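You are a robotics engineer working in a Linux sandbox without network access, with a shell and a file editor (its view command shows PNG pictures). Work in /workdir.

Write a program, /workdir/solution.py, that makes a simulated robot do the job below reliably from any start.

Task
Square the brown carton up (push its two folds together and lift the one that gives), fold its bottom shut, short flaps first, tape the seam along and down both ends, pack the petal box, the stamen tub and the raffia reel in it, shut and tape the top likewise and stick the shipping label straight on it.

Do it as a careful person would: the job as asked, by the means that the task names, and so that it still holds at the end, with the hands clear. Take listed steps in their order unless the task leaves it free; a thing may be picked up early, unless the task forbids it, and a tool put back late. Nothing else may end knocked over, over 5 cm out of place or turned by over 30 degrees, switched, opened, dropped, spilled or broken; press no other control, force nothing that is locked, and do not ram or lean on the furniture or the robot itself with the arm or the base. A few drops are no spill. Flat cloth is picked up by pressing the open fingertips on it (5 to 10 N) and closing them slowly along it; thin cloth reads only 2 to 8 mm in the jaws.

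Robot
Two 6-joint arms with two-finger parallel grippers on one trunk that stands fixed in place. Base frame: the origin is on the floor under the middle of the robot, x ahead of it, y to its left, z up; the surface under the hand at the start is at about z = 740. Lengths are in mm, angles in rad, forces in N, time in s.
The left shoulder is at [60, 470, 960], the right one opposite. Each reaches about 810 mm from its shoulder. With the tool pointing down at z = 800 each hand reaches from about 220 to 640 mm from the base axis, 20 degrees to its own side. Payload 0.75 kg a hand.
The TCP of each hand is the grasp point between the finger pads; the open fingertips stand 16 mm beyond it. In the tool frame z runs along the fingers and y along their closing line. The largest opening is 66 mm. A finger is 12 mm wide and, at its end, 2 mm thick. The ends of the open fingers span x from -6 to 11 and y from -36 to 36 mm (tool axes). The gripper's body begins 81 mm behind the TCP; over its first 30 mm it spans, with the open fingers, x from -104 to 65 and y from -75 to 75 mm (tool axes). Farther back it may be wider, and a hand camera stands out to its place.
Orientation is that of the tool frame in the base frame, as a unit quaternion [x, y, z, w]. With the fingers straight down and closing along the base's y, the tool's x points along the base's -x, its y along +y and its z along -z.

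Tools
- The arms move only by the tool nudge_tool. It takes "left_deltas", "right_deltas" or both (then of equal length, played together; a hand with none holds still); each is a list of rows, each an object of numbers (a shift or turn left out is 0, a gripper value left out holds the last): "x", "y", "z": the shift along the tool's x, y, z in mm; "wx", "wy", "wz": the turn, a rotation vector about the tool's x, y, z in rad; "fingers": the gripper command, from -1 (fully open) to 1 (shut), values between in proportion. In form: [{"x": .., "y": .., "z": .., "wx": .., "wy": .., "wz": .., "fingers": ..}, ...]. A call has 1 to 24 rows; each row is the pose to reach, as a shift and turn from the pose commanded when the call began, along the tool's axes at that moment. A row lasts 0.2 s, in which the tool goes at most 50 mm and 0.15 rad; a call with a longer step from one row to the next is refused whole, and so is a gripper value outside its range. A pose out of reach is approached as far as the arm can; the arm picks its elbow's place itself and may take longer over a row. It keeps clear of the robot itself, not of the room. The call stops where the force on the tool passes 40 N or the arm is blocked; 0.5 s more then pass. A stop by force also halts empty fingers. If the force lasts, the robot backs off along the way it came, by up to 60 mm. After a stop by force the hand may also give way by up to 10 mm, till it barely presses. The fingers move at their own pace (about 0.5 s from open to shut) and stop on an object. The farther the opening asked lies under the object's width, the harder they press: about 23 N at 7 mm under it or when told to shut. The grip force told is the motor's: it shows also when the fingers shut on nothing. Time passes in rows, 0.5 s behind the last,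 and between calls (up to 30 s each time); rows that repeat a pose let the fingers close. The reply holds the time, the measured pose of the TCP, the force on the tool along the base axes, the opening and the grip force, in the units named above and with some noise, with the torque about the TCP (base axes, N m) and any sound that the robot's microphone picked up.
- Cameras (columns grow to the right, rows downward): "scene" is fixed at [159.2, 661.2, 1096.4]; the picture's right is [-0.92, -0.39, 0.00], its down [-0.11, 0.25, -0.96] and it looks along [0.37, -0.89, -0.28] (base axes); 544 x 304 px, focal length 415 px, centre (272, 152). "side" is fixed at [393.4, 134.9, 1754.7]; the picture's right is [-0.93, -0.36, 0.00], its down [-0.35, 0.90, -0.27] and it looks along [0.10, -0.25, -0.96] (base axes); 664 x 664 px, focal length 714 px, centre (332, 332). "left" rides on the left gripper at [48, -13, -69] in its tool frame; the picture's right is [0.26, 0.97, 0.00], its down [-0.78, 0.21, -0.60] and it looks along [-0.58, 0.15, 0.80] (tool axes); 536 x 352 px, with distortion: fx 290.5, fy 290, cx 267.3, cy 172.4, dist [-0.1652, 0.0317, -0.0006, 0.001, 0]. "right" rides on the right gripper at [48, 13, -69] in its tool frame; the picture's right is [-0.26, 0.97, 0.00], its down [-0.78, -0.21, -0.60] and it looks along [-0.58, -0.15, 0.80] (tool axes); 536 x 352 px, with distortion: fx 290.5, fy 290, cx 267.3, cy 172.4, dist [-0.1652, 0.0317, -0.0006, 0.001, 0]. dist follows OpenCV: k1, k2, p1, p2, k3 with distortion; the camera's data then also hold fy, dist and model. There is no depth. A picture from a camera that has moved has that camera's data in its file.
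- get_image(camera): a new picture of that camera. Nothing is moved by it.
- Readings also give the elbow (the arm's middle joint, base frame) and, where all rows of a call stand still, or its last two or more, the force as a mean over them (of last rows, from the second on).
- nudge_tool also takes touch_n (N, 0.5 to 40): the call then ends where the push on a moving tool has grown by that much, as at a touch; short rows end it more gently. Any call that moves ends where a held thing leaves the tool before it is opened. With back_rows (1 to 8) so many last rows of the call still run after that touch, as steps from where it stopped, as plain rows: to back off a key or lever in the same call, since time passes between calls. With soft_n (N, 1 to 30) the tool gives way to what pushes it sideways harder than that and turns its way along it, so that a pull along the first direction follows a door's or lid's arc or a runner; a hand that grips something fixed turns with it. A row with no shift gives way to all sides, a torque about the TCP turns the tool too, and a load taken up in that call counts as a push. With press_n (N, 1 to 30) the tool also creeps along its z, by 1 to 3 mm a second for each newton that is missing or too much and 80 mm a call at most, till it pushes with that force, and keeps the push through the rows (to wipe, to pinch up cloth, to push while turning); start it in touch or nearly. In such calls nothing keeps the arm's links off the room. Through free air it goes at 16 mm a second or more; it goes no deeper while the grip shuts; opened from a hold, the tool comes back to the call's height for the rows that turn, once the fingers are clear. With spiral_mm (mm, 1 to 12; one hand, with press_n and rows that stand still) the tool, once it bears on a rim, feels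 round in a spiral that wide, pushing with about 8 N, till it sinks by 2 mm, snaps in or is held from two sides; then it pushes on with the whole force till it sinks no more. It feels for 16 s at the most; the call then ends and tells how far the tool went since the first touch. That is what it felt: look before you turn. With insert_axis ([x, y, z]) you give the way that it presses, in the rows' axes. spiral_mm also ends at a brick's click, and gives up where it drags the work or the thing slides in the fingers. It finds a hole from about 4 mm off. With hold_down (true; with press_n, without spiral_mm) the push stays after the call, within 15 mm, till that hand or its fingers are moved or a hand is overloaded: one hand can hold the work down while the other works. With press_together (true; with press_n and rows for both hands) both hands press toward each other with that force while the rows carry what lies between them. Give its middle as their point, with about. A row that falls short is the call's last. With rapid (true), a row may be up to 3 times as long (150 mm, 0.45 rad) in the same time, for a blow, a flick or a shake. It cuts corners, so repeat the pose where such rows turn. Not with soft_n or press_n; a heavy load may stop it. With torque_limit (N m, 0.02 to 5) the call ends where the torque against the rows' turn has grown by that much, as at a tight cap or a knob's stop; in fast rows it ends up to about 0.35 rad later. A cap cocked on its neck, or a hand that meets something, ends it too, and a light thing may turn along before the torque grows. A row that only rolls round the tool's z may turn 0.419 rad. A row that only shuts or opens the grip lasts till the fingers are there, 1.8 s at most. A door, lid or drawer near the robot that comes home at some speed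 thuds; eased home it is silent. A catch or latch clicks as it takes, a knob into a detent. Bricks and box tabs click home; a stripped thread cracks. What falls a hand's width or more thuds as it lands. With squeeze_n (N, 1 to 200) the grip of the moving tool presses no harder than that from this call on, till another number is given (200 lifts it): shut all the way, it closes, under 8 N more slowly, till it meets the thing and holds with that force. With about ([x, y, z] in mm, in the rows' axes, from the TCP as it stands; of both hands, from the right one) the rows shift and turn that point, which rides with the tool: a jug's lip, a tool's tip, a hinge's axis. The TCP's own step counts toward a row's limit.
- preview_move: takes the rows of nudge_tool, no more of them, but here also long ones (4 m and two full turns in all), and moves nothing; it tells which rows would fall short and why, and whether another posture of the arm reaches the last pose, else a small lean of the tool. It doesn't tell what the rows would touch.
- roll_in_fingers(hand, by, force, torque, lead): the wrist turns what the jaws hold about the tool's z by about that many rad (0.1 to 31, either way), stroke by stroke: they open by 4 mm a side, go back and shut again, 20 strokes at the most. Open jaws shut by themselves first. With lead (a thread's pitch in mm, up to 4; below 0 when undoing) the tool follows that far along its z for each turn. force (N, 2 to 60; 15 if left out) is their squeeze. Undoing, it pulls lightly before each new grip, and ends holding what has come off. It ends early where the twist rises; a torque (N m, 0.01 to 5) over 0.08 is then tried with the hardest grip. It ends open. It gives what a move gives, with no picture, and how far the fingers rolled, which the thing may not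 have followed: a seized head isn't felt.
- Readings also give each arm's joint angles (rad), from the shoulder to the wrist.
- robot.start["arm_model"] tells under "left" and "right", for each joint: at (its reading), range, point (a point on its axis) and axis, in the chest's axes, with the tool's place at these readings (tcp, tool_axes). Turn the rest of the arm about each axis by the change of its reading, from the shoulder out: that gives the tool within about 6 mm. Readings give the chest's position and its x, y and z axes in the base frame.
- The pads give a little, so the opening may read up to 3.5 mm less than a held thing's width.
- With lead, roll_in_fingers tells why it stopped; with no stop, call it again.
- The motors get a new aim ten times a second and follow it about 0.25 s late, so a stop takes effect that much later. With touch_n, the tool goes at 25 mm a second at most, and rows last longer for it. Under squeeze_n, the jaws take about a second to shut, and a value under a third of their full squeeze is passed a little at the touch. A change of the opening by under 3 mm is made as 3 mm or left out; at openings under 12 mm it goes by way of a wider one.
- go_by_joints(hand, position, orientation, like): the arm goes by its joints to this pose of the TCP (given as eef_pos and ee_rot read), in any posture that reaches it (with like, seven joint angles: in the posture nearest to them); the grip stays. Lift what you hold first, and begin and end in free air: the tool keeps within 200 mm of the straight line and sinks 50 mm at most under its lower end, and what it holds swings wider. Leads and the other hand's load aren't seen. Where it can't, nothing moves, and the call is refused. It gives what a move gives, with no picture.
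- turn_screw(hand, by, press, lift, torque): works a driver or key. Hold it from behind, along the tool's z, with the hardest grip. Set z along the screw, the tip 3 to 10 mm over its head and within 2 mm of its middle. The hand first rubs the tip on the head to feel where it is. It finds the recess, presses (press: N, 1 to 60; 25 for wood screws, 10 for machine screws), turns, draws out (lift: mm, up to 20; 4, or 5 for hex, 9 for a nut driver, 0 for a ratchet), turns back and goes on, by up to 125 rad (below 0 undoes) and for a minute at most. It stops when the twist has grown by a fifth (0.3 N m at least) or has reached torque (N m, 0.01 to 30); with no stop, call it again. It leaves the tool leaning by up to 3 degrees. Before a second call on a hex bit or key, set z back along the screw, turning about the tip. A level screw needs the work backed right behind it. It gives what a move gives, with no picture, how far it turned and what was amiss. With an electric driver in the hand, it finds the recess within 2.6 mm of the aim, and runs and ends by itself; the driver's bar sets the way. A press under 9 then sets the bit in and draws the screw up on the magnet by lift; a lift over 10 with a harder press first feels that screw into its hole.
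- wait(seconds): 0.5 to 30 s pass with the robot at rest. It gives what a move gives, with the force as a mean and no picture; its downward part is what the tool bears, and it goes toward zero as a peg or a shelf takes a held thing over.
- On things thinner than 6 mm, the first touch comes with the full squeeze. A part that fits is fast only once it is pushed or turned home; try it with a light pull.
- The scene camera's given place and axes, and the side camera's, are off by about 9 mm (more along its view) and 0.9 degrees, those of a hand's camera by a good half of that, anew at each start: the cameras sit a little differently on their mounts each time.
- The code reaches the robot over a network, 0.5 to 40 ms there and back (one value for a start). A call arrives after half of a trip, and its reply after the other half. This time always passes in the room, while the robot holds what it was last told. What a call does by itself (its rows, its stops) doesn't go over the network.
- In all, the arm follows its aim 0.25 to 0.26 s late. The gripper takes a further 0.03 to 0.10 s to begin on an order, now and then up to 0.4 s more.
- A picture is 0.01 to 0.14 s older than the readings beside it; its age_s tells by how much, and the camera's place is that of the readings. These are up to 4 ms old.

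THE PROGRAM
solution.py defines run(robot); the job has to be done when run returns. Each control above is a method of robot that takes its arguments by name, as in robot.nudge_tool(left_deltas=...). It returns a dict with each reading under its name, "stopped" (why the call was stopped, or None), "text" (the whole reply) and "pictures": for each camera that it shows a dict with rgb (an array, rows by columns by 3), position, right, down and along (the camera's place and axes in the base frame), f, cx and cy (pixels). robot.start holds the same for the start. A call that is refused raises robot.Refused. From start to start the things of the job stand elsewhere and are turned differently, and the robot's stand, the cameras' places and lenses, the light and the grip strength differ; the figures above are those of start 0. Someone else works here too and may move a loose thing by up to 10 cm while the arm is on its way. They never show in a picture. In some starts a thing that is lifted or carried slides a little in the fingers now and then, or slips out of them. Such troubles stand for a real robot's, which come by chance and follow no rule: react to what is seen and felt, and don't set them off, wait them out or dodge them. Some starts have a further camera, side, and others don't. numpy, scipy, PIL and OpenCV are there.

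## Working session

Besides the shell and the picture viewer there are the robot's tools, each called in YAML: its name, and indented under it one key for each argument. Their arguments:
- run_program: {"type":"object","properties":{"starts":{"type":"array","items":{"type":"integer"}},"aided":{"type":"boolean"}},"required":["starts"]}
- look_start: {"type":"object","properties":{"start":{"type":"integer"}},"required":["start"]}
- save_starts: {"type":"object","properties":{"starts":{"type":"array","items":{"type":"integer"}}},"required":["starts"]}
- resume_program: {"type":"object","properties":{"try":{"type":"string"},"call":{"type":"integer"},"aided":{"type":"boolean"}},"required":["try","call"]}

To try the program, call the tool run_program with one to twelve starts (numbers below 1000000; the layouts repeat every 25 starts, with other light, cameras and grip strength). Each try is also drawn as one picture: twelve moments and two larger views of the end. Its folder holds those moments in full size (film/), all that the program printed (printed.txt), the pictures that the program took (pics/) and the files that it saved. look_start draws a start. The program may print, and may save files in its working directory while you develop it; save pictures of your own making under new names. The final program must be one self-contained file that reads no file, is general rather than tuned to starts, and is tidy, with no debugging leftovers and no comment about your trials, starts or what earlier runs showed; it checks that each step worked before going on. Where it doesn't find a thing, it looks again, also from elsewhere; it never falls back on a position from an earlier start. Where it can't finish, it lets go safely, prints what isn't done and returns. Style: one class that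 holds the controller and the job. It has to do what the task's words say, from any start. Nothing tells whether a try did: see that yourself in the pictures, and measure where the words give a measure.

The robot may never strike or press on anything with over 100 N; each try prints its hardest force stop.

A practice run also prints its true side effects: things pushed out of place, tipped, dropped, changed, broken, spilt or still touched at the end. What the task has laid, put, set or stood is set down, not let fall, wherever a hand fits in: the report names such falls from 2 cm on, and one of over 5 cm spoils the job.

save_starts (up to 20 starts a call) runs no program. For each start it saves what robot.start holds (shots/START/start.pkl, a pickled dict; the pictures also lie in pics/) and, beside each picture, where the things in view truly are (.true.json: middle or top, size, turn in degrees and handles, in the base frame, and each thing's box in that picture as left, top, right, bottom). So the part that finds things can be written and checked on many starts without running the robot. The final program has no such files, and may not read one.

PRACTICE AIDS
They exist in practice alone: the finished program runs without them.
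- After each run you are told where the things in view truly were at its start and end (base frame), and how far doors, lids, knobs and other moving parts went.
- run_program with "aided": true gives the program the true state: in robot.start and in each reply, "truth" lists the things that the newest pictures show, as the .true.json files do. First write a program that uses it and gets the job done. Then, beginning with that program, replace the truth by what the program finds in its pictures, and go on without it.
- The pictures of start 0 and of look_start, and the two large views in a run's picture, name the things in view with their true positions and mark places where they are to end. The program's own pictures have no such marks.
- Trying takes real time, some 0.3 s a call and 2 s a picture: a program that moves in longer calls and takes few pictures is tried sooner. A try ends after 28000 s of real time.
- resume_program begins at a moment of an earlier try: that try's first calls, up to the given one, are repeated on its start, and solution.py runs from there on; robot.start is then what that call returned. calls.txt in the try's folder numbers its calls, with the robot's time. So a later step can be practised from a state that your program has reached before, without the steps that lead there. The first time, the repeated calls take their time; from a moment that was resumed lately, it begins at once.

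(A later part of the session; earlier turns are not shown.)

View /workdir/tmp/a.png

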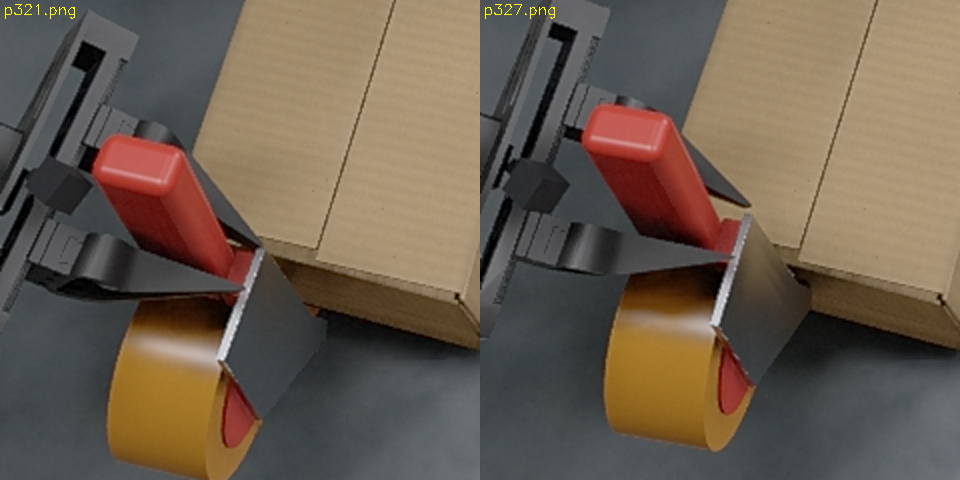

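```bash
cd /workdir && ls dev dev/job && wc -l dev/job/*.py && cat dev/job/f_tape.py
```

```text
dev:
b.sh
c.py
clear.py
e1.py
e10.py
e11.py
e12.py
e13.py
e14.py
e15.py
e16.py
e17.py
e18.py
e19.py
e2.py
e20.py
e21.py
e22.py
e23.py
e24.py
e25.py
e26.py
e27.py
e28.py
e29.py
e3.py
e30.py
e31.py
e32.py
e4.py
e5.py
e6.py
e7.py
e8.py
e9.py
f1.py
f2.py
f3.py
f4.py
f5.py
g.py
h.py
job
lib.py
mk.sh
mock.py
off.py
s.sh
t.py
v.py
wrap.py
z.py

dev/job:
a_geom.py
b_core.py
c_square.py
d_stand.py
e_close.py
f_tape.py
  273 dev/job/a_geom.py
  384 dev/job/b_core.py
   65 dev/job/c_square.py
   93 dev/job/d_stand.py
  170 dev/job/e_close.py
  110 dev/job/f_tape.py
 1095 total

    # ------------------------------------------------------------ taping

    def find_gun(self):
        target = placed([-90, 0, 30], *self.gun)
        views = [self.look_from('right', target + place, target) for place in (vec(-90, 0, 300), vec(-90, -90, 230))]
        self.gun = self.measure(views, 'gun', lambda at: placed(GUN, *at), self.gun, (30, 30, 10))

    def gun_grip(self, pitch=0.0, rise=0.0):
        """The right hand's pose at the handle of the gun where it lies."""
        return placed(GUN_GRIP + rise * UP, *self.gun), rz(self.gun[2]) @ ry(pitch) @ GUN_IN_HAND.T

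    def roller_at(self, x, z, lean, yaw=0.0, y=0.0):
        """The right hand's pose that has the roller at a place on the carton, the handle leaning toward its near end."""
        axes = rz(yaw) @ frame([0, -1, 0], [sin(lean), 0, -cos(lean)])
        return self.on_box(vec(x, y, z) - axes @ (ROLLER - GUN_GRIP + vec(self.creep, 0, 0)), axes @ GUN_IN_HAND.T)

    def carry_way(self):
        """The way of the gun from its place on the table to beside the carton's far end; its handle stays on the camera."""
        def hanging(place, share, pitch):
            return place, rz(self.gun[2] + share * (self.box[2] - 90 - self.gun[2])) @ ry(pitch) @ GUN_IN_HAND.T

        return [self.gun_grip(24, 90), self.gun_grip(38, 190), hanging(vec(440, -490, 1010), 0.45, 50),
                hanging(vec(480, -450, 1050), 0.9, 68), self.roller_at(END + 45, -20, 10, y=-210)]

    def take_gun(self):
        p, R = self.gun_grip(22)
        self.travel('right', p + 110 * UP, R)
        self.settle(2, right=(p + 45 * UP, R, OPEN))
        self.move(right=(p, R), step=15)
        self.set_grip('right', SHUT)
        self.creep = 13.0
        self.push['right'] = GUN_WEIGHT * UP

    def dead_point(self, x, z):
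        """The gun's lean and yaw at which the right wrist is straight while the roller is at a place."""
        def bend(angles):
            p, R, _ = self.roller_at(x, z, *angles)
            q = inverse('right', p - self.error['right'][6:9], R, USUAL)
            return np.cross(chain('right', q)[3][3], R[:, 2])

        return least_squares(bend, (45.0, 10.0), bounds=((15, -60), (75, 60)), diff_step=1e-3).x

    def flip_wrist(self, x, z):
        """Swings the gun about its lifted roller so that the wrist bends through its dead point, which rows cannot pass."""
        lean, yaw = self.dead_point(x, z)
        side = 8 * np.sign(self.joints['right'][4])
        self.move(right=self.roller_at(x, z, lean, yaw + side), turn=4)
        self.travel('right', *self.roller_at(x, z, lean, yaw - side)[:2], self.joints['right'] * vec(1, 1, 1, 1, -1, 1))
        return lean

    def steady_carton(self):
        """The left hand leaves the seam and presses on the carton from the side."""
        p, R, _ = self.on_box(*by_tip(vec(-10, 56, 6), tool(-70, 48)))
        self.back_off('left', 50, None, 60)
        self.travel('left', p + rz(self.box[2]) @ vec(0, 30, 55), R)
        self.settle(2, left=(p + 25 * UP, R, SHUT))
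        self.bear('left', -14 * UP)
        self.move(left=(p, R), step=10)

    def dab(self, heights, stroke):
        """Swings the roller briskly against an end wall, since the gun gives way in the jaws to a slow push.

        `stroke(z, extra)` gives the swing's two ends. Goes on, harder, till the tape has been heard to run three times.
        """
        heard = 0
        for extra, z in itertools.product((0, 8, 16), heights):
            start, end = stroke(z, extra)
            self.settle(3, right=self.roller_at(*start))
            self.move(right=self.roller_at(*end), step=99, turn=20)
            heard += self.heard('rip')
            self.gprobe()
            if heard == 3:
                break

    def roll(self, force, *way):
        """Rolls the gun along the seam under a force."""
        self.push['right'] = (GUN_WEIGHT - force) * UP
        self.move(right=[self.roller_at(*station) for station in way], step=7, turn=4)
        self.push['right'] = GUN_WEIGHT * UP
        self.gprobe()

    def lay_tape(self):
        """Takes the tape up the far wall, along the seam and down the near wall, and pulls it away till it parts."""
        wall, top, at = END + CARD / 2 + ROLLER_RADIUS, CARD / 2 + ROLLER_RADIUS, self.roller_at
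        self.move(right=self.carry_way() + [at(wall + 25, -48, 10, y=-100)], step=30)
        self.dab((-48, -34, -20, -6), lambda z, extra: ((wall + 22, z, 9), (wall - 52 - extra, z, -3)))
        self.move(right=[at(wall + 10, -10, 9), at(wall + 5, top + 14, 9)], step=20)
        self.settle(2, right=at(108, top + 8, 15))
        self.roll(8, (108, top - 2, 15), (20, top - 2, 18))
        self.steady_carton()
        x = next(x for x in range(40, -100, -15) if self.dead_point(x, top + 14)[1] > 12)
        self.roll(8, (x, top - 2, 18))
        self.move(right=at(x, top + 14, 18), step=8)
        lean = self.flip_wrist(x, top + 14)
        self.roll(6, (x + 10, top - 8, lean), (-wall - 15, top - 8, 58))
        self.dab((-8, -22, -36, -48), lambda z, extra: ((-wall - 16, z, 58), (-wall + 16 + extra, z, 60)))
        self.move(right=[at(-wall - 12, -25, 48), at(-wall - 25, 65, 42)], step=14)
        self.gprobe()
        self.move(right=at(x, 65, lean, -10), step=25)
        self.flip_wrist(x, 65)

    def return_gun(self):
        way = self.carry_way()
        self.move(right=[self.roller_at(40, 65, 35, 30, y=-230)] + way[2::-1], step=30)
        self.gprobe('scene')
        self.push['right'] = np.zeros(3)
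        self.move(right=self.gun_grip(22, 2), step=12)
        self.gprobe('scene')
        self.back_off('right', 0, OPEN, 120)
```

```bash
cd /workdir && cat dev/job/a_geom.py dev/job/b_core.py
```

```text
"""Squares a flat carton, shuts and tapes its bottom, packs it, shuts and tapes its top and labels it."""
import itertools

import cv2
import numpy as np
from scipy.optimize import least_squares
from scipy.spatial.transform import Rotation

HANDS, OTHER = ('left', 'right'), {'left': 'right', 'right': 'left'}
OPEN, SHUT = -1.0, 1.0
TABLE = 740.0


# ---------------------------------------------------------------- geometry (mm, degrees)

def vec(*values):
    return np.array(values, float)


def unit(v):
    return np.asarray(v, float) / np.linalg.norm(v)


def sin(degrees):
    return np.sin(np.radians(degrees))


def cos(degrees):
    return np.cos(np.radians(degrees))


def wrap(degrees, period=360.0):
    return (degrees + period / 2) % period - period / 2


def heading(v):
    return np.degrees(np.arctan2(v[1], v[0]))


def rx(a):
    c, s = cos(a), sin(a)
    return np.array([[1, 0, 0], [0, c, -s], [0, s, c]])


def ry(a):
    c, s = cos(a), sin(a)
    return np.array([[c, 0, s], [0, 1, 0], [-s, 0, c]])


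def rz(a):
    c, s = cos(a), sin(a)
    return np.array([[c, -s, 0], [s, c, 0], [0, 0, 1]])


def rotvec(R):
    return Rotation.from_matrix(R).as_rotvec()


def rotmat(w):
    return Rotation.from_rotvec(w).as_matrix()


def frame(z, x):
    """The frame with this z axis whose x axis is nearest to x."""
    z = unit(z)
    x = unit(np.asarray(x, float) - z * np.dot(x, z))
    return np.column_stack([x, np.cross(z, x), z])


UP = vec(0, 0, 1)
DOWN = frame(-UP, [-1, 0, 0])


def by_tip(place, R, side=0.0):
    """The pose that has the fingers' end, `side` mm along their closing line, at a place."""
    return place - R @ vec(0, side, 16), R


def tool(azimuth, tilt, roll=0.0):
    """Fingers leaning from straight down toward an azimuth, camera underneath, then rolled."""
    return rz(azimuth) @ ry(-tilt) @ DOWN @ rz(roll)


def jaws(opening):
    """The gripper command for an opening."""
    return 1 - opening / 33


# ---------------------------------------------------------------- the arms (joint angles in rad)

SHOULDER = {'left': vec(60, 470, 960), 'right': vec(60, -470, 960)}
MIRROR = {'left': -1.0, 'right': 1.0}
UPPER_ARM, FOREARM, HAND_LENGTH = vec(59.55, 0, 300), 300.0, 199.7
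LOWEST = vec(-3.054, -1.815, 0.035, -3.054, -1.8326, -3.054)
HIGHEST = vec(3.054, 1.2217, 3.1067, 3.054, 2.199, 3.054)
FRICTION_BAND = vec(4, 16, 8, 2, 3, 1.5) * 1e-3
STIFFNESS = vec(165, 320, 350, 90, 170, 15) * 1e3
SAG_PER_TORQUE = vec(0, 3.6, 1.9, 15, 13, 0) * 1e-6
FLANGE = ry(90)
CAMERA_PLACE = {'left': vec(48, -13, -69), 'right': vec(48, 13, -69)}
CAMERA_AXES = {'left': frame([-0.5767, 0.1545, 0.8022], [0.2588, 0.9659, 0]),
               'right': frame([-0.5767, -0.1545, 0.8022], [-0.2588, 0.9659, 0])}


def chain(hand, q):
    """The TCP, the tool's axes, and a point and the direction of each joint's axis."""
    m, a = MIRROR[hand], np.degrees(q)
    waist = rz(m * a[0])
    upper = waist @ ry(a[1])
    fore = upper @ ry(a[2] - 90)
    rolled = fore @ rx(m * a[3])
    R = rolled @ ry(a[4]) @ rx(m * a[5]) @ FLANGE
    shoulder = SHOULDER[hand]
    elbow = shoulder + upper @ UPPER_ARM
    wrist = elbow + FOREARM * fore[:, 0]
    points = np.array([shoulder, shoulder, elbow, wrist, wrist, wrist])
    axes = np.array([m * UP, waist[:, 1], waist[:, 1], m * fore[:, 0], rolled[:, 1], m * R[:, 2]])
    return wrist + HAND_LENGTH * R[:, 2], R, points, axes


def forward(hand, q):
    return chain(hand, q)[:2]


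def inverse(hand, p, R, near):
    """The joint angles for a pose in the wrist posture nearest to `near`; None if the arm is too short."""
    m, d = MIRROR[hand], p - HAND_LENGTH * R[:, 2] - SHOULDER[hand]
    reach, upper = np.linalg.norm(d), np.linalg.norm(UPPER_ARM)
    if not 50 < reach < upper + FOREARM:
        return None
    waist, rise = np.arctan2(d[1], d[0]), np.arctan2(d[2], np.hypot(d[0], d[1]))
    at_shoulder = np.arccos((upper ** 2 + reach ** 2 - FOREARM ** 2) / (2 * upper * reach))
    at_wrist = np.arccos((FOREARM ** 2 + reach ** 2 - upper ** 2) / (2 * FOREARM * reach))
    shoulder = np.pi / 2 - rise - at_shoulder - np.arctan2(UPPER_ARM[0], UPPER_ARM[2])
    pitch = at_wrist - rise
    M = (rz(np.degrees(waist)) @ ry(np.degrees(pitch))).T @ R @ FLANGE.T
    postures = [vec(m * waist, shoulder, pitch + np.pi / 2 - shoulder, m * np.arctan2(s * M[1, 0], -s * M[2, 0]),
                    s * np.arccos(np.clip(M[0, 0], -1, 1)), m * np.arctan2(s * M[0, 1], s * M[0, 2])) for s in (1, -1)]
    return min(postures, key=lambda q: np.abs(q - near).sum())


def droop(hand, q, push):
    """How far the soft joints rest from their command under the arm's weight while the TCP exerts `push`."""
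    p, R, points, axes = chain(hand, q)
    shoulder, elbow, wrist = points[1:4]
    weights = [(7.8, (shoulder + elbow) / 2, 2), (7.4, (elbow + wrist) / 2, 3), (7.8, wrist + 90 * R[:, 2], 6)]
    own = sum((np.cross(at - points, -weight * UP) * axes).sum(1) * (np.arange(6) < joints)
              for weight, at, joints in weights)
    return own * SAG_PER_TORQUE - (np.cross(p - points, push) * axes).sum(1) / STIFFNESS


# ---------------------------------------------------------------- the things, as lists of convex solids

LENGTH, WIDTH, CARD = 240.0, 170.0, 3.7
FLAP, SLOT = 86.0, 3.3
HINGE = (50.7, 47.0)
SIDE, END = (WIDTH + CARD) / 2, (LENGTH + CARD) / 2
CUBE = np.array([[x, y, z] for x in (-.5, .5) for y in (-.5, .5) for z in (-.5, .5)])


def carton_plates(corner, flaps):
    """The carton's plates about its middle: long walls along x, the tube along z, `corner` degrees between the walls.

    `flaps` holds how far the flaps are folded in, at the +z end and then the -z end, for the sides -y, +x, +y, -x.
    """
    long, short = vec(LENGTH, 0, 0), WIDTH * vec(cos(corner), sin(corner), 0)
    plates = []
    for side, (edge, middle) in enumerate([(long, -short / 2), (short, long / 2), (-long, short / 2), (-short, -long / 2)]):
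        along = unit(edge)
        out, hinge = vec(along[1], -along[0], 0), HINGE[side % 2]
        middle = middle + out * CARD / 2
        plates.append(middle + CUBE @ np.array([edge, CARD * out, 2 * hinge * UP]))
        for end, angle in ((1, flaps[side]), (-1, flaps[4 + side])):
            way, normal = end * cos(angle) * UP - sin(angle) * out, end * sin(angle) * UP + cos(angle) * out
            plates.append(middle + end * hinge * UP + FLAP / 2 * way
                          + CUBE @ np.array([edge - 2 * SLOT * along, CARD * normal, FLAP * way]))
    return np.array(plates)


def lying_pose(x, y, yaw, corner):
    """The middle and axes of the tube lying on a long wall, given that wall's middle; +z is the carton's bottom."""
    axes = rz(yaw) @ np.array([[0, 0, -1], [-1, 0, 0], [0, 1, 0]])
    return vec(x, y, TABLE + CARD) + axes @ vec(cos(corner), sin(corner), 0) * WIDTH / 2, axes


def lying_solids(lying):
    middle, axes = lying_pose(*lying)
    return middle + carton_plates(lying[3], np.zeros(8)) @ axes.T


def drum(x, y, radius, low, high):
    return np.array([[x + radius * cos(a), y + radius * sin(a), z] for a in range(0, 360, 15) for z in (low, high)])


def block(low, high):
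    """A box with as many vertices as a drum."""
    return np.tile(np.add(low, high) / 2 + CUBE * np.subtract(high, low), (6, 1))


def placed(solids, x, y, yaw):
    return vec(x, y, TABLE) + np.asarray(solids) @ rz(yaw).T


# ---------------------------------------------------------------- pictures

FOCAL, CANVAS, BLOOM = 290.0, (620, 400), 0.6
CENTRE = vec(*CANVAS) / 2
FINGERS = ([(0, 108), (222, 102), (228, 140), (100, 400), (0, 400)], [(388, 158), (425, 152), (620, 255), (620, 400), (420, 400)])


def project(camera, points):
    place, axes = camera
    local = (points - place) @ axes
    return CENTRE + FOCAL * local[..., :2] / np.maximum(local[..., 2:], 15.0)


def unproject(camera, pixels, height):
    """Where the rays through these pixels meet a level plane."""
    place, axes = camera
    pixels = np.asarray(pixels, float)
    rays = np.concatenate([(pixels - CENTRE) / FOCAL, np.ones_like(pixels[..., :1])], -1) @ axes.T
    return place + rays * (height - place[2]) / np.minimum(rays[..., 2:], -1e-3)


def sample(image, pixels):
    grid = pixels.astype(np.float32).reshape(len(pixels), -1, 2)
    return cv2.remap(image, grid[..., 0], grid[..., 1], cv2.INTER_LINEAR).reshape(pixels.shape[:-1])


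def silhouette(camera, solids, shrink=4):
    cover = np.zeros((CANVAS[1] // shrink, CANVAS[0] // shrink), np.uint8)
    for pixels in np.round(project(camera, solids) * 16 / shrink).astype(np.int32):
        cv2.fillConvexPoly(cover, cv2.convexHull(pixels), 1, shift=4)
    return cover > 0


def outline(camera, solids, spacing=7.0):
    """Points on the solids' joint outline: two vertex numbers, the share between them, and the outward normal."""
    corners = project(camera, solids).astype(np.float32)
    cover, marks = np.zeros(CANVAS[::-1], np.uint8), []
    for k, pixels in enumerate(corners):
        hull = cv2.convexHull(pixels, returnPoints=False)[:, 0]
        cv2.fillConvexPoly(cover, np.round(pixels[hull] * 16).astype(np.int32), 1, shift=4)
        for i, j in zip(hull, np.roll(hull, -1)):
            step = pixels[j] - pixels[i]
            count = min(int(np.hypot(*step) / spacing + 0.6), 80)
            if count:
                normal = vec(step[1], -step[0]) / np.hypot(*step)
                marks += [(k * len(pixels) + i, k * len(pixels) + j, (n + 0.5) / count, *normal) for n in range(count)]
    marks = np.array(marks).reshape(-1, 5)
    if not len(marks):
        return marks
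    beyond = locate(camera, solids, marks) + 2.0 * marks[:, 3:]
    return marks[sample(cover.astype(np.float32), beyond[:, None])[:, 0] < 0.5]


def locate(camera, solids, marks):
    vertices, share = solids.reshape(-1, 3), marks[:, 2:3]
    return project(camera, (1 - share) * vertices[marks[:, 0].astype(int)] + share * vertices[marks[:, 1].astype(int)])


def find_edges(inside, clear, pixels, normals, reach):
    """How far along each normal the nearest step out of `inside` lies; nan where there is none in clear view."""
    steps = np.arange(-reach - 4, reach + 5)
    line = pixels[:, None] + steps[:, None] * normals[:, None]
    level, usable = sample(inside, line), sample(clear, line) > 0.99
    n = 2 * reach + 1
    before, after = level[:, 4:n + 4], level[:, 5:n + 5]
    found = ((before >= 0.5) & (after < 0.5) & (level[:, 2:n + 2] > 0.6) & (level[:, 7:n + 7] < 0.4)
             & usable[:, 2:n + 2] & usable[:, 5:n + 5] & usable[:, 8:n + 8])
    offsets = np.where(found, steps[4:n + 4] + (before - 0.5) / np.maximum(before - after, 1e-3) - BLOOM, np.inf)
    nearest = offsets[np.arange(len(pixels)), np.abs(offsets).argmin(1)]
    return np.where(np.isfinite(nearest), nearest, np.nan)


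# ---------------------------------------------------------------- the controller and the job

# Joint offsets, shoulder shift, camera shift and camera turn: how far each may be off.
ERROR_SPREAD = np.r_[vec(25, 10, 10, 60, 50, 50) * 1e-3, [10.0] * 3, [5.0] * 3, [0.009] * 3]
# Camera places and spins that show those errors best.
SURVEY = {'right': [(420, -210, 1060, 10), (210, -160, 1060, 20), (230, -210, 1100, -80), (500, -500, 1050, -110),
                    (270, -420, 1040, -100), (260, -480, 1020, 90), (350, -30, 1050, -170), (530, -160, 1060, 180)],
          'left': [(220, -20, 1030, -30), (350, -70, 1060, 170), (500, 180, 1030, -110), (220, 60, 1020, 20),
                   (210, 60, 1090, 50), (470, 30, 1050, 60), (540, 140, 1080, 150), (250, 190, 1270, 120)]}
PARK = {'left': vec(300, 330, 1110), 'right': vec(300, -540, 1110)}
USUAL = vec(0, 0, 1, 0, 1, 0)
SEAM, TURNED = -20.0, 65.0
LONG_FLAP, SHORT_FLAP = {'right': 4, 'left': 6}, {1: 5, -1: 7}
# In the frame of the lying tape gun: from the table under its roll, x toward the roller.
GUN_GRIP, ROLLER, ROLLER_RADIUS, GUN_WEIGHT = vec(-92, -27.3, 27), vec(98, -61, 31), 11.5, 4.5
GUN = [drum(0, 0, 53, 7, 54), block((-198, -37, 16), (-62, -17.5, 46)),
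       block((-1, -59, 7), (1, 59, 54)) @ rz(29).T + (65, -17, 0)]
GUN_IN_HAND = frame([-cos(55), 0, -sin(55)], [-sin(55), 0, cos(55)])
BOX_VIEWS = {'left': [vec(-150, 190, 360), vec(10, 320, 270)], 'right': [vec(-140, -130, 370), vec(30, -300, 280)]}


class CartonPacker:
    """Holds the arms' controller, the vision and the steps of the job."""

    def __init__(self, robot):
        self.robot = robot
        self.reading = dict(robot.start)
        self.error = {hand: np.zeros(15) for hand in HANDS}
        self.slack = {hand: np.zeros(6) for hand in HANDS}
        self.push = {hand: np.zeros(3) for hand in HANDS}
        self.grip = {hand: OPEN for hand in HANDS}
        self.table_tone = {hand: vec(-0.07, 0.0) for hand in HANDS}
        self.joints, self.aim, self.command, self.pinch = {}, {}, {}, {}
        self.anchor(*HANDS)

    # ------------------------------------------------------------ moving

    def call(self, name, **arguments):
        reply = getattr(self.robot, name)(**arguments)
        self.reading.update(reply)
        return reply

    def read_joints(self, hand):
        return np.delete(np.asarray(self.reading[hand + '_joint angles'], float), 2)

    def place_of(self, hand, q):
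        p, R = forward(hand, q)
        return p + self.error[hand][6:9], R

    def pose(self, hand):
        """Where the tool truly is."""
        return self.place_of(hand, self.read_joints(hand) + self.error[hand][:6])

    def force(self, hand):
        return np.asarray(self.reading[hand + '_wrist_force'], float)

    def opening(self, hand):
        return self.reading[hand + '_gripper_width']

    def heard(self, sound):
        return any(line.startswith('heard') and sound in line for line in self.reading['text'].splitlines())

    def solve(self, hand, p, R, near=None, margin=0.01):
        """The true joint angles for a pose; None if it is out of reach."""
        q = inverse(hand, p - self.error[hand][6:9], R, self.joints[hand] if near is None else near)
        if q is not None:
            read = q - self.error[hand][:6]
            if (read > LOWEST + margin).all() and (read < HIGHEST - margin).all():
                return q
        return None

    def ease(self, hand, poses, near):
        """How far (rad) a way through poses keeps from the joints' limits, a straight wrist and the robot's own body."""
        least, q = np.inf, near
        for (p0, R0, *_), (p1, R1, *_) in zip(poses, poses[1:] or poses):
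            for share in np.linspace(0, 1, 6):
                p, R = p0 + share * (p1 - p0), R0 @ rotmat(share * rotvec(R0.T @ R1))
                before, q = q, self.solve(hand, p, R, q)
                if q is None or (least < np.inf and np.abs(q - before).max() > 1.5):
                    return -1.0
                wrist = p - HAND_LENGTH * R[:, 2]
                least = min(least, (q - LOWEST).min(), (HIGHEST - q).min(), abs(q[4]), q[2] - 0.35,
                            max(wrist[0] - 50, abs(wrist[1]) - 100) / 150)
< truncated lines 359-400 >
... waypoint: joint angles, or (place, axes, grip)."""
        (p0, R0), q0 = state['aim'], state['joints']
        for k in range(1, count + 1):
            if isinstance(goal, np.ndarray):
                q, grip = q0 + (goal - q0) * k / count, state['grip']
                aim = self.place_of(hand, q)
            else:
                p, R, grip = goal
                aim = p0 + (p - p0) * k / count, R0 @ rotmat(rotvec(R0.T @ R) * k / count)
                q = self.solve(hand, *aim, state['joints'])
                if q is None:
                    raise RuntimeError(f'a place is out of the {hand} arm\'s reach')
            slack = np.clip(state['slack'] + (q - state['joints']) / 0.004, -1, 1)
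            state = dict(aim=aim, joints=q, slack=slack, grip=grip, command=forward(hand, self.order(hand, q, slack)))
            yield state

    def rows(self, ways, step, turn):
        """Cuts the hands' waypoints, which they pass together, into rows that the robot accepts."""
        rows = [{hand: {key: getattr(self, key)[hand] for key in ('aim', 'joints', 'slack', 'grip', 'command')} for hand in ways}]
        for index in range(max(map(len, ways.values()))):
            goals, count = {}, 1.0
            for hand, way in ways.items():
                state, goal = rows[-1][hand], way[index] if index < len(way) else ()
                if isinstance(goal, np.ndarray):
                    count = max(count, np.abs(goal - state['joints']).max() / 0.08 * 35 / step)
                else:
                    kept = (*state['aim'], state['grip'])
                    goal = [old if new is None else new for new, old in zip((*goal, None, None, None), kept)]
                    count = max(count, np.linalg.norm(goal[0] - kept[0]) / step,
                                np.degrees(np.linalg.norm(rotvec(kept[1].T @ goal[1]))) / turn)
                goals[hand] = goal
            count = int(np.ceil(count - 1e-9))
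            for states in zip(*[self.stations(hand, rows[-1][hand], goals[hand], count) for hand in ways]):
                last, jumps = rows[-1], {}
                for hand, state in zip(ways, states):
                    (p0, R0), (p1, R1) = last[hand]['command'], state['command']
                    jumps[hand] = p0, R0, p1 - p0, rotvec(R0.T @ R1)
                parts = 1 + int(max(max(np.linalg.norm(d) / 49, np.linalg.norm(w) / 0.148) for _, _, d, w in jumps.values()))
                rows += [{hand: {**state, 'command': (p + d * k / parts, R @ rotmat(w * k / parts))}
                          for (hand, (p, R, d, w)), state in zip(jumps.items(), states)} for k in range(1, parts + 1)]
        return rows[1:]

    def move(self, left=None, right=None, step=35.0, turn=7.0, **options):
        """Moves one or both hands through waypoints; tells whether they got through without a stop."""
        ways = {hand: way if isinstance(way, list) else [way] for hand, way in zip(HANDS, (left, right)) if way is not None}
        rows = self.rows(ways, step, turn)
        for first in range(0, len(rows), 24):
            part, deltas = rows[first:first + 24], {}
            for hand in ways:
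                p0, R0 = self.command[hand]
                deltas[hand + '_deltas'] = [
                    dict(zip(('x', 'y', 'z', 'wx', 'wy', 'wz', 'fingers'), map(float, (
                        *(row[hand]['command'][0] - p0) @ R0, *rotvec(R0.T @ row[hand]['command'][1]), row[hand]['grip']))))
                    for row in part]
            reply = self.call('nudge_tool', **deltas, **options)
            for hand in ways:
                for key, value in part[-1][hand].items():
                    getattr(self, key)[hand] = value
            if reply['stopped'] or 'out of reach' in reply['text']:
                for hand in ways:
                    self.slack[hand] = np.zeros(6)
                self.anchor(*ways)
                return False
        return True

    def set_grip(self, hand, grip):
        if grip != self.grip[hand]:
            self.move(**{hand: [(None, None, grip)] * 3})

    def settle(self, within, **goals):
        """Moves through free air and makes up for what the soft joints fall short by."""
        self.move(**goals, step=10)
        for _ in range(4):
            self.anchor(*goals)
            if all(np.linalg.norm(self.aim[hand][0] - goal[0]) < within for hand, goal in goals.items()):
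                return
            self.move(**goals, step=10)

    def back_off(self, hand, distance, grip=None, rise=0.0):
        """Lets go and draws the hand back along its fingers, then up."""
        self.push[hand] = np.zeros(3)
        p, R = self.aim[hand]
        p = p - distance * R[:, 2]
        self.move(**{hand: [(None, None, grip)] * (0 if grip is None else 3) + [(p, R), (p + rise * UP, R)]}, step=20)
        self.anchor(hand)

    # ------------------------------------------------------------ seeing

    def view(self, hand):
        """A picture of a hand's camera, freed of distortion, as brightness and two colour ratios."""
        picture = self.call('get_image', camera=hand)['pictures'][hand]
        lens = np.array([[picture['f'], 0, picture['cx']], [0, picture['fy'], picture['cy']], [0, 0, 1]])
        ideal = np.array([[FOCAL, 0, CENTRE[0]], [0, FOCAL, CENTRE[1]], [0, 0, 1]])
        grid = cv2.initUndistortRectifyMap(lens, np.asarray(picture['dist']), None, ideal, CANVAS, cv2.CV_32FC1)
        rgb = cv2.remap(cv2.GaussianBlur(picture['rgb'].astype(np.float32), (0, 0), 0.7), *grid, cv2.INTER_LINEAR)
        free = np.ones(CANVAS[::-1], np.float32)
        for wedge in FINGERS:
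            cv2.fillPoly(free, [np.array(wedge, np.int32)], 0)
        free = free[:, ::int(-MIRROR[hand])] * (cv2.remap(np.ones(picture['rgb'].shape[:2], np.float32), *grid, cv2.INTER_LINEAR) > 0.99)
        light, logs = rgb.mean(2), np.log(rgb + 4)
        q = self.read_joints(hand)
        p, R = forward(hand, q)
        axes = np.column_stack([picture['right'], picture['down'], picture['along']])
        return dict(hand=hand, joints=q, mount=((picture['position'] - p) @ R, R.T @ axes), light=light,
                    tone=logs[..., ::2] - logs[..., 1:2], free=free, clear=free * (light > 30))

    def camera(self, view, error=None):
        """The true place and axes of the camera that took a view."""
        error = self.error[view['hand']] if error is None else error
        p, R = forward(view['hand'], view['joints'] + error[:6])
        return p + error[6:9] + R @ (view['mount'][0] + error[9:12]), R @ view['mount'][1] @ rotmat(error[12:15])

    def aim_camera(self, hand, place, target, spin):
        """The tool pose that has the camera at a place with the target in the gap between the fingers."""
        R = frame(target - place, [-sin(spin), cos(spin), 0]) @ rx(-10) @ CAMERA_AXES[hand].T
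        return place - R @ CAMERA_PLACE[hand], R

    def look_from(self, hand, place, target):
        """Takes a view from a place, with the hand spun as little as its reach allows."""
        for spin in sorted(range(-90, 91, 15), key=abs):
            pose = self.aim_camera(hand, place, target, heading(place - SHOULDER[hand]) + spin)
            if self.solve(hand, *pose, USUAL, 0.1) is not None:
                break
        self.set_grip(hand, OPEN)
        self.travel(hand, *pose)
        self.call('wait', seconds=0.5)
        return self.view(hand)

    def learn_table_tone(self, views):
        """Takes the table's colour as the reference for a camera, which cancels its colour cast."""
        hand, tones = views[0]['hand'], []
        pixels = np.mgrid[:CANVAS[0]:4, :CANVAS[1]:4].T
        for view in views:
            x, y, _ = np.moveaxis(unproject(self.camera(view), pixels, TABLE), -1, 0)
            tone, light = view['tone'][::4, ::4], view['light'][::4, ::4]
            tones.append(tone[(view['free'][::4, ::4] > 0) & (light > 45) & (light < 140) & (x > 380) & (x < 680)
                              & (y > -650) & (y < 400) & (np.abs(tone - (-0.07, 0)).max(2) < 0.18)])
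        self.table_tone[hand] = np.median(np.concatenate(tones), 0)

    def shows(self, view, colour):
        """Per pixel, from 0 to 1, how much it has the colour of a thing."""
        red, blue = np.moveaxis(view['tone'] - self.table_tone[view['hand']], -1, 0)
        if colour == 'card':
            share = np.minimum((red - blue) / 0.66, -blue / 0.3)
        elif colour == 'gun':
            share = red - blue - 0.35
        return np.clip(share, 0, 1).astype(np.float32)

    def fit(self, views, colour, scene, guess, spread, reaches):
        """Fits the outline of a model to the views; `scene(x)` gives its solids and the cameras.

        Returns the parameters, their uncertainty, and how many outline points lie on an edge and how many don't.
        """
        guess, spread, size = np.asarray(guess, float), np.asarray(spread, float), len(guess)
        maps, x = [self.shows(view, colour) for view in views], np.zeros(size)
        for reach in reaches:
            solids, cameras = scene(guess + x * spread)
            sights, misses, in_view = [], [], 0
            for view, camera, inside in zip(views, cameras, maps):
                marks = outline(camera, solids)
                if len(marks):
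                    pixels = locate(camera, solids, marks)
                    offsets = find_edges(inside, view['clear'], pixels, marks[:, 3:], reach)
                    in_view += np.sum(sample(view['clear'], (pixels + 4 * marks[:, 3:])[:, None]) > 0.99)
                    marks = marks[np.isfinite(offsets)]
                    misses += list(offsets[np.isfinite(offsets)])
                sights.append(marks)

            def across(at):
                solids, cameras = scene(guess + at * spread)
                return np.concatenate([(locate(camera, solids, marks) * marks[:, 3:]).sum(1) for camera, marks in zip(cameras, sights)])

            here, misses, change = across(x), np.array(misses), np.zeros(size)
            slope = np.column_stack([(across(x + 0.01 * e) - here) / 0.01 for e in np.eye(size)])
            for scale in (0.6, 0.4, 0.3, 0.2, 0.2):
                weight = 0.5 / (1 + ((misses - slope @ change) / max(scale * reach, 0.8)) ** 2) ** 2 / max(reach / 6, 1)
                normal = slope.T * weight @ slope + np.eye(size)
                change = np.linalg.solve(normal, slope.T * weight @ misses - x)
            x = x + change
        hits = int(np.sum(np.abs(misses - slope @ change) < 2.5))
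        return guess + x * spread, np.sqrt(np.diag(np.linalg.inv(normal))) * spread, hits, max(in_view - hits, 0)

    def measure(self, views, colour, model, guess, spread):
        """Slides and turns a model till it covers the colour best, then fits its outline; None if it doesn't match."""
        cameras = [self.camera(view) for view in views]
        evidence = [((2 * self.shows(view, colour) - 1) * view['clear'])[::4, ::4] for view in views]

        def cover(x):
            solids = model(x)
            return sum(seen[silhouette(camera, solids)].sum() for seen, camera in zip(evidence, cameras))

        x, strides = np.asarray(guess, float), np.diag(spread)[:3]
        for scale in (1.5, 0.7, 0.3):
            for _ in range(8):
                x, before = max([x, *(x + scale * strides), *(x - scale * strides)], key=cover), x
                if x is before:
                    break
        x, doubt, hits, misses = self.fit(views, colour, lambda at: (model(at), cameras), x, spread, (25, 18, 12, 8, 5, 4))
        log('  seen', colour, x, doubt, hits, misses)
        return x if hits > 0.6 * misses and hits > 15 else None

    def plan_view(self, views, colour, height, cell=5.0):
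        """The views laid onto a level plane: a grid of places, and the colour's share there (nan where unseen)."""
        grid = np.stack([*np.meshgrid(np.arange(150, 800, cell), np.arange(-750, 600, cell), indexing='ij')], -1)
        points = np.concatenate([grid, np.full_like(grid[..., :1], height)], -1)
        total, count = 0, 0
        for view in views:
            pixels = project(self.camera(view), points)
            seen = sample(view['clear'], pixels) > 0.99
            total, count = total + seen * sample(self.shows(view, colour), pixels), count + seen
        return grid, np.where(count > 0, total / np.maximum(count, 1), np.nan)

    def spot_flat_carton(self, views):
        """The rough place and turn of the flat carton: the card-coloured oblong with table all round it."""
        grid, share = self.plan_view(views, 'card', TABLE + 10)
        evidence, best = np.nan_to_num(2 * share - 1).astype(np.float32), (-np.inf,)
        local = (np.mgrid[:121, :121].transpose(1, 2, 0) - 60) * 5.0
        for yaw in range(-45, 46, 5):
            beyond = (np.abs(local @ rz(yaw)[:2, :2]) - (HINGE[0] + FLAP, (LENGTH + WIDTH) / 2)).max(2)
            score = cv2.filter2D(evidence, -1, ((beyond < 0) - 1.0 * (beyond > 0) * (beyond < 35)).astype(np.float32),
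                                 borderType=cv2.BORDER_CONSTANT)
            score[grid[..., 0] < 330] = -np.inf
            if score.max() > best[0]:
                best = score.max(), grid.reshape(-1, 2)[score.argmax()], yaw
        return np.r_[best[1] + rz(best[2])[:2, 1] * WIDTH / 2, best[2]]

    def calibrate(self):
        """Finds the flat carton and, from many views of it, each arm's joint offsets and camera mount."""
        self.travel('left', PARK['left'], DOWN)
        views = []
        for place in (vec(250, -150, 1200), vec(250, -350, 1200)):
            self.travel('right', *self.aim_camera('right', place, vec(480, place[1], TABLE), 0))
            views.append(self.view('right'))
        self.learn_table_tone(views)
        rough = self.spot_flat_carton(views)
        middle, _ = lying_pose(*rough, 2)
        for hand, stations in SURVEY.items():
            for *place, spin in stations:
                pose = self.aim_camera(hand, vec(*place), middle, spin)
                if self.solve(hand, *pose, USUAL, 0.05) is not None:
                    self.travel(hand, *pose)
                    self.call('wait', seconds=0.5)
                    views.append(self.view(hand))
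            self.travel(hand, PARK[hand], DOWN)
            self.learn_table_tone([view for view in views if view['hand'] == hand])
        return self.learn_errors(views, rough)

    def learn_errors(self, views, rough):
        def scene(x):
            errors = dict(zip(HANDS, (x[:15], x[15:30])))
            return lying_solids((*x[30:], 2)), [self.camera(view, errors[view['hand']]) for view in views]

        x, doubt, hits, misses = self.fit(views, 'card', scene, np.r_[np.zeros(30), rough], np.r_[ERROR_SPREAD, ERROR_SPREAD, 50, 50, 10],
                                          (50, 50, 35, 25, 16, 10, 6, 4, 3, 3))
        self.error = dict(zip(HANDS, (x[:15], x[15:30])))
        self.anchor(*HANDS)
        self.lying = np.r_[x[30:], 2.0]
        return x, doubt, hits, misses
```

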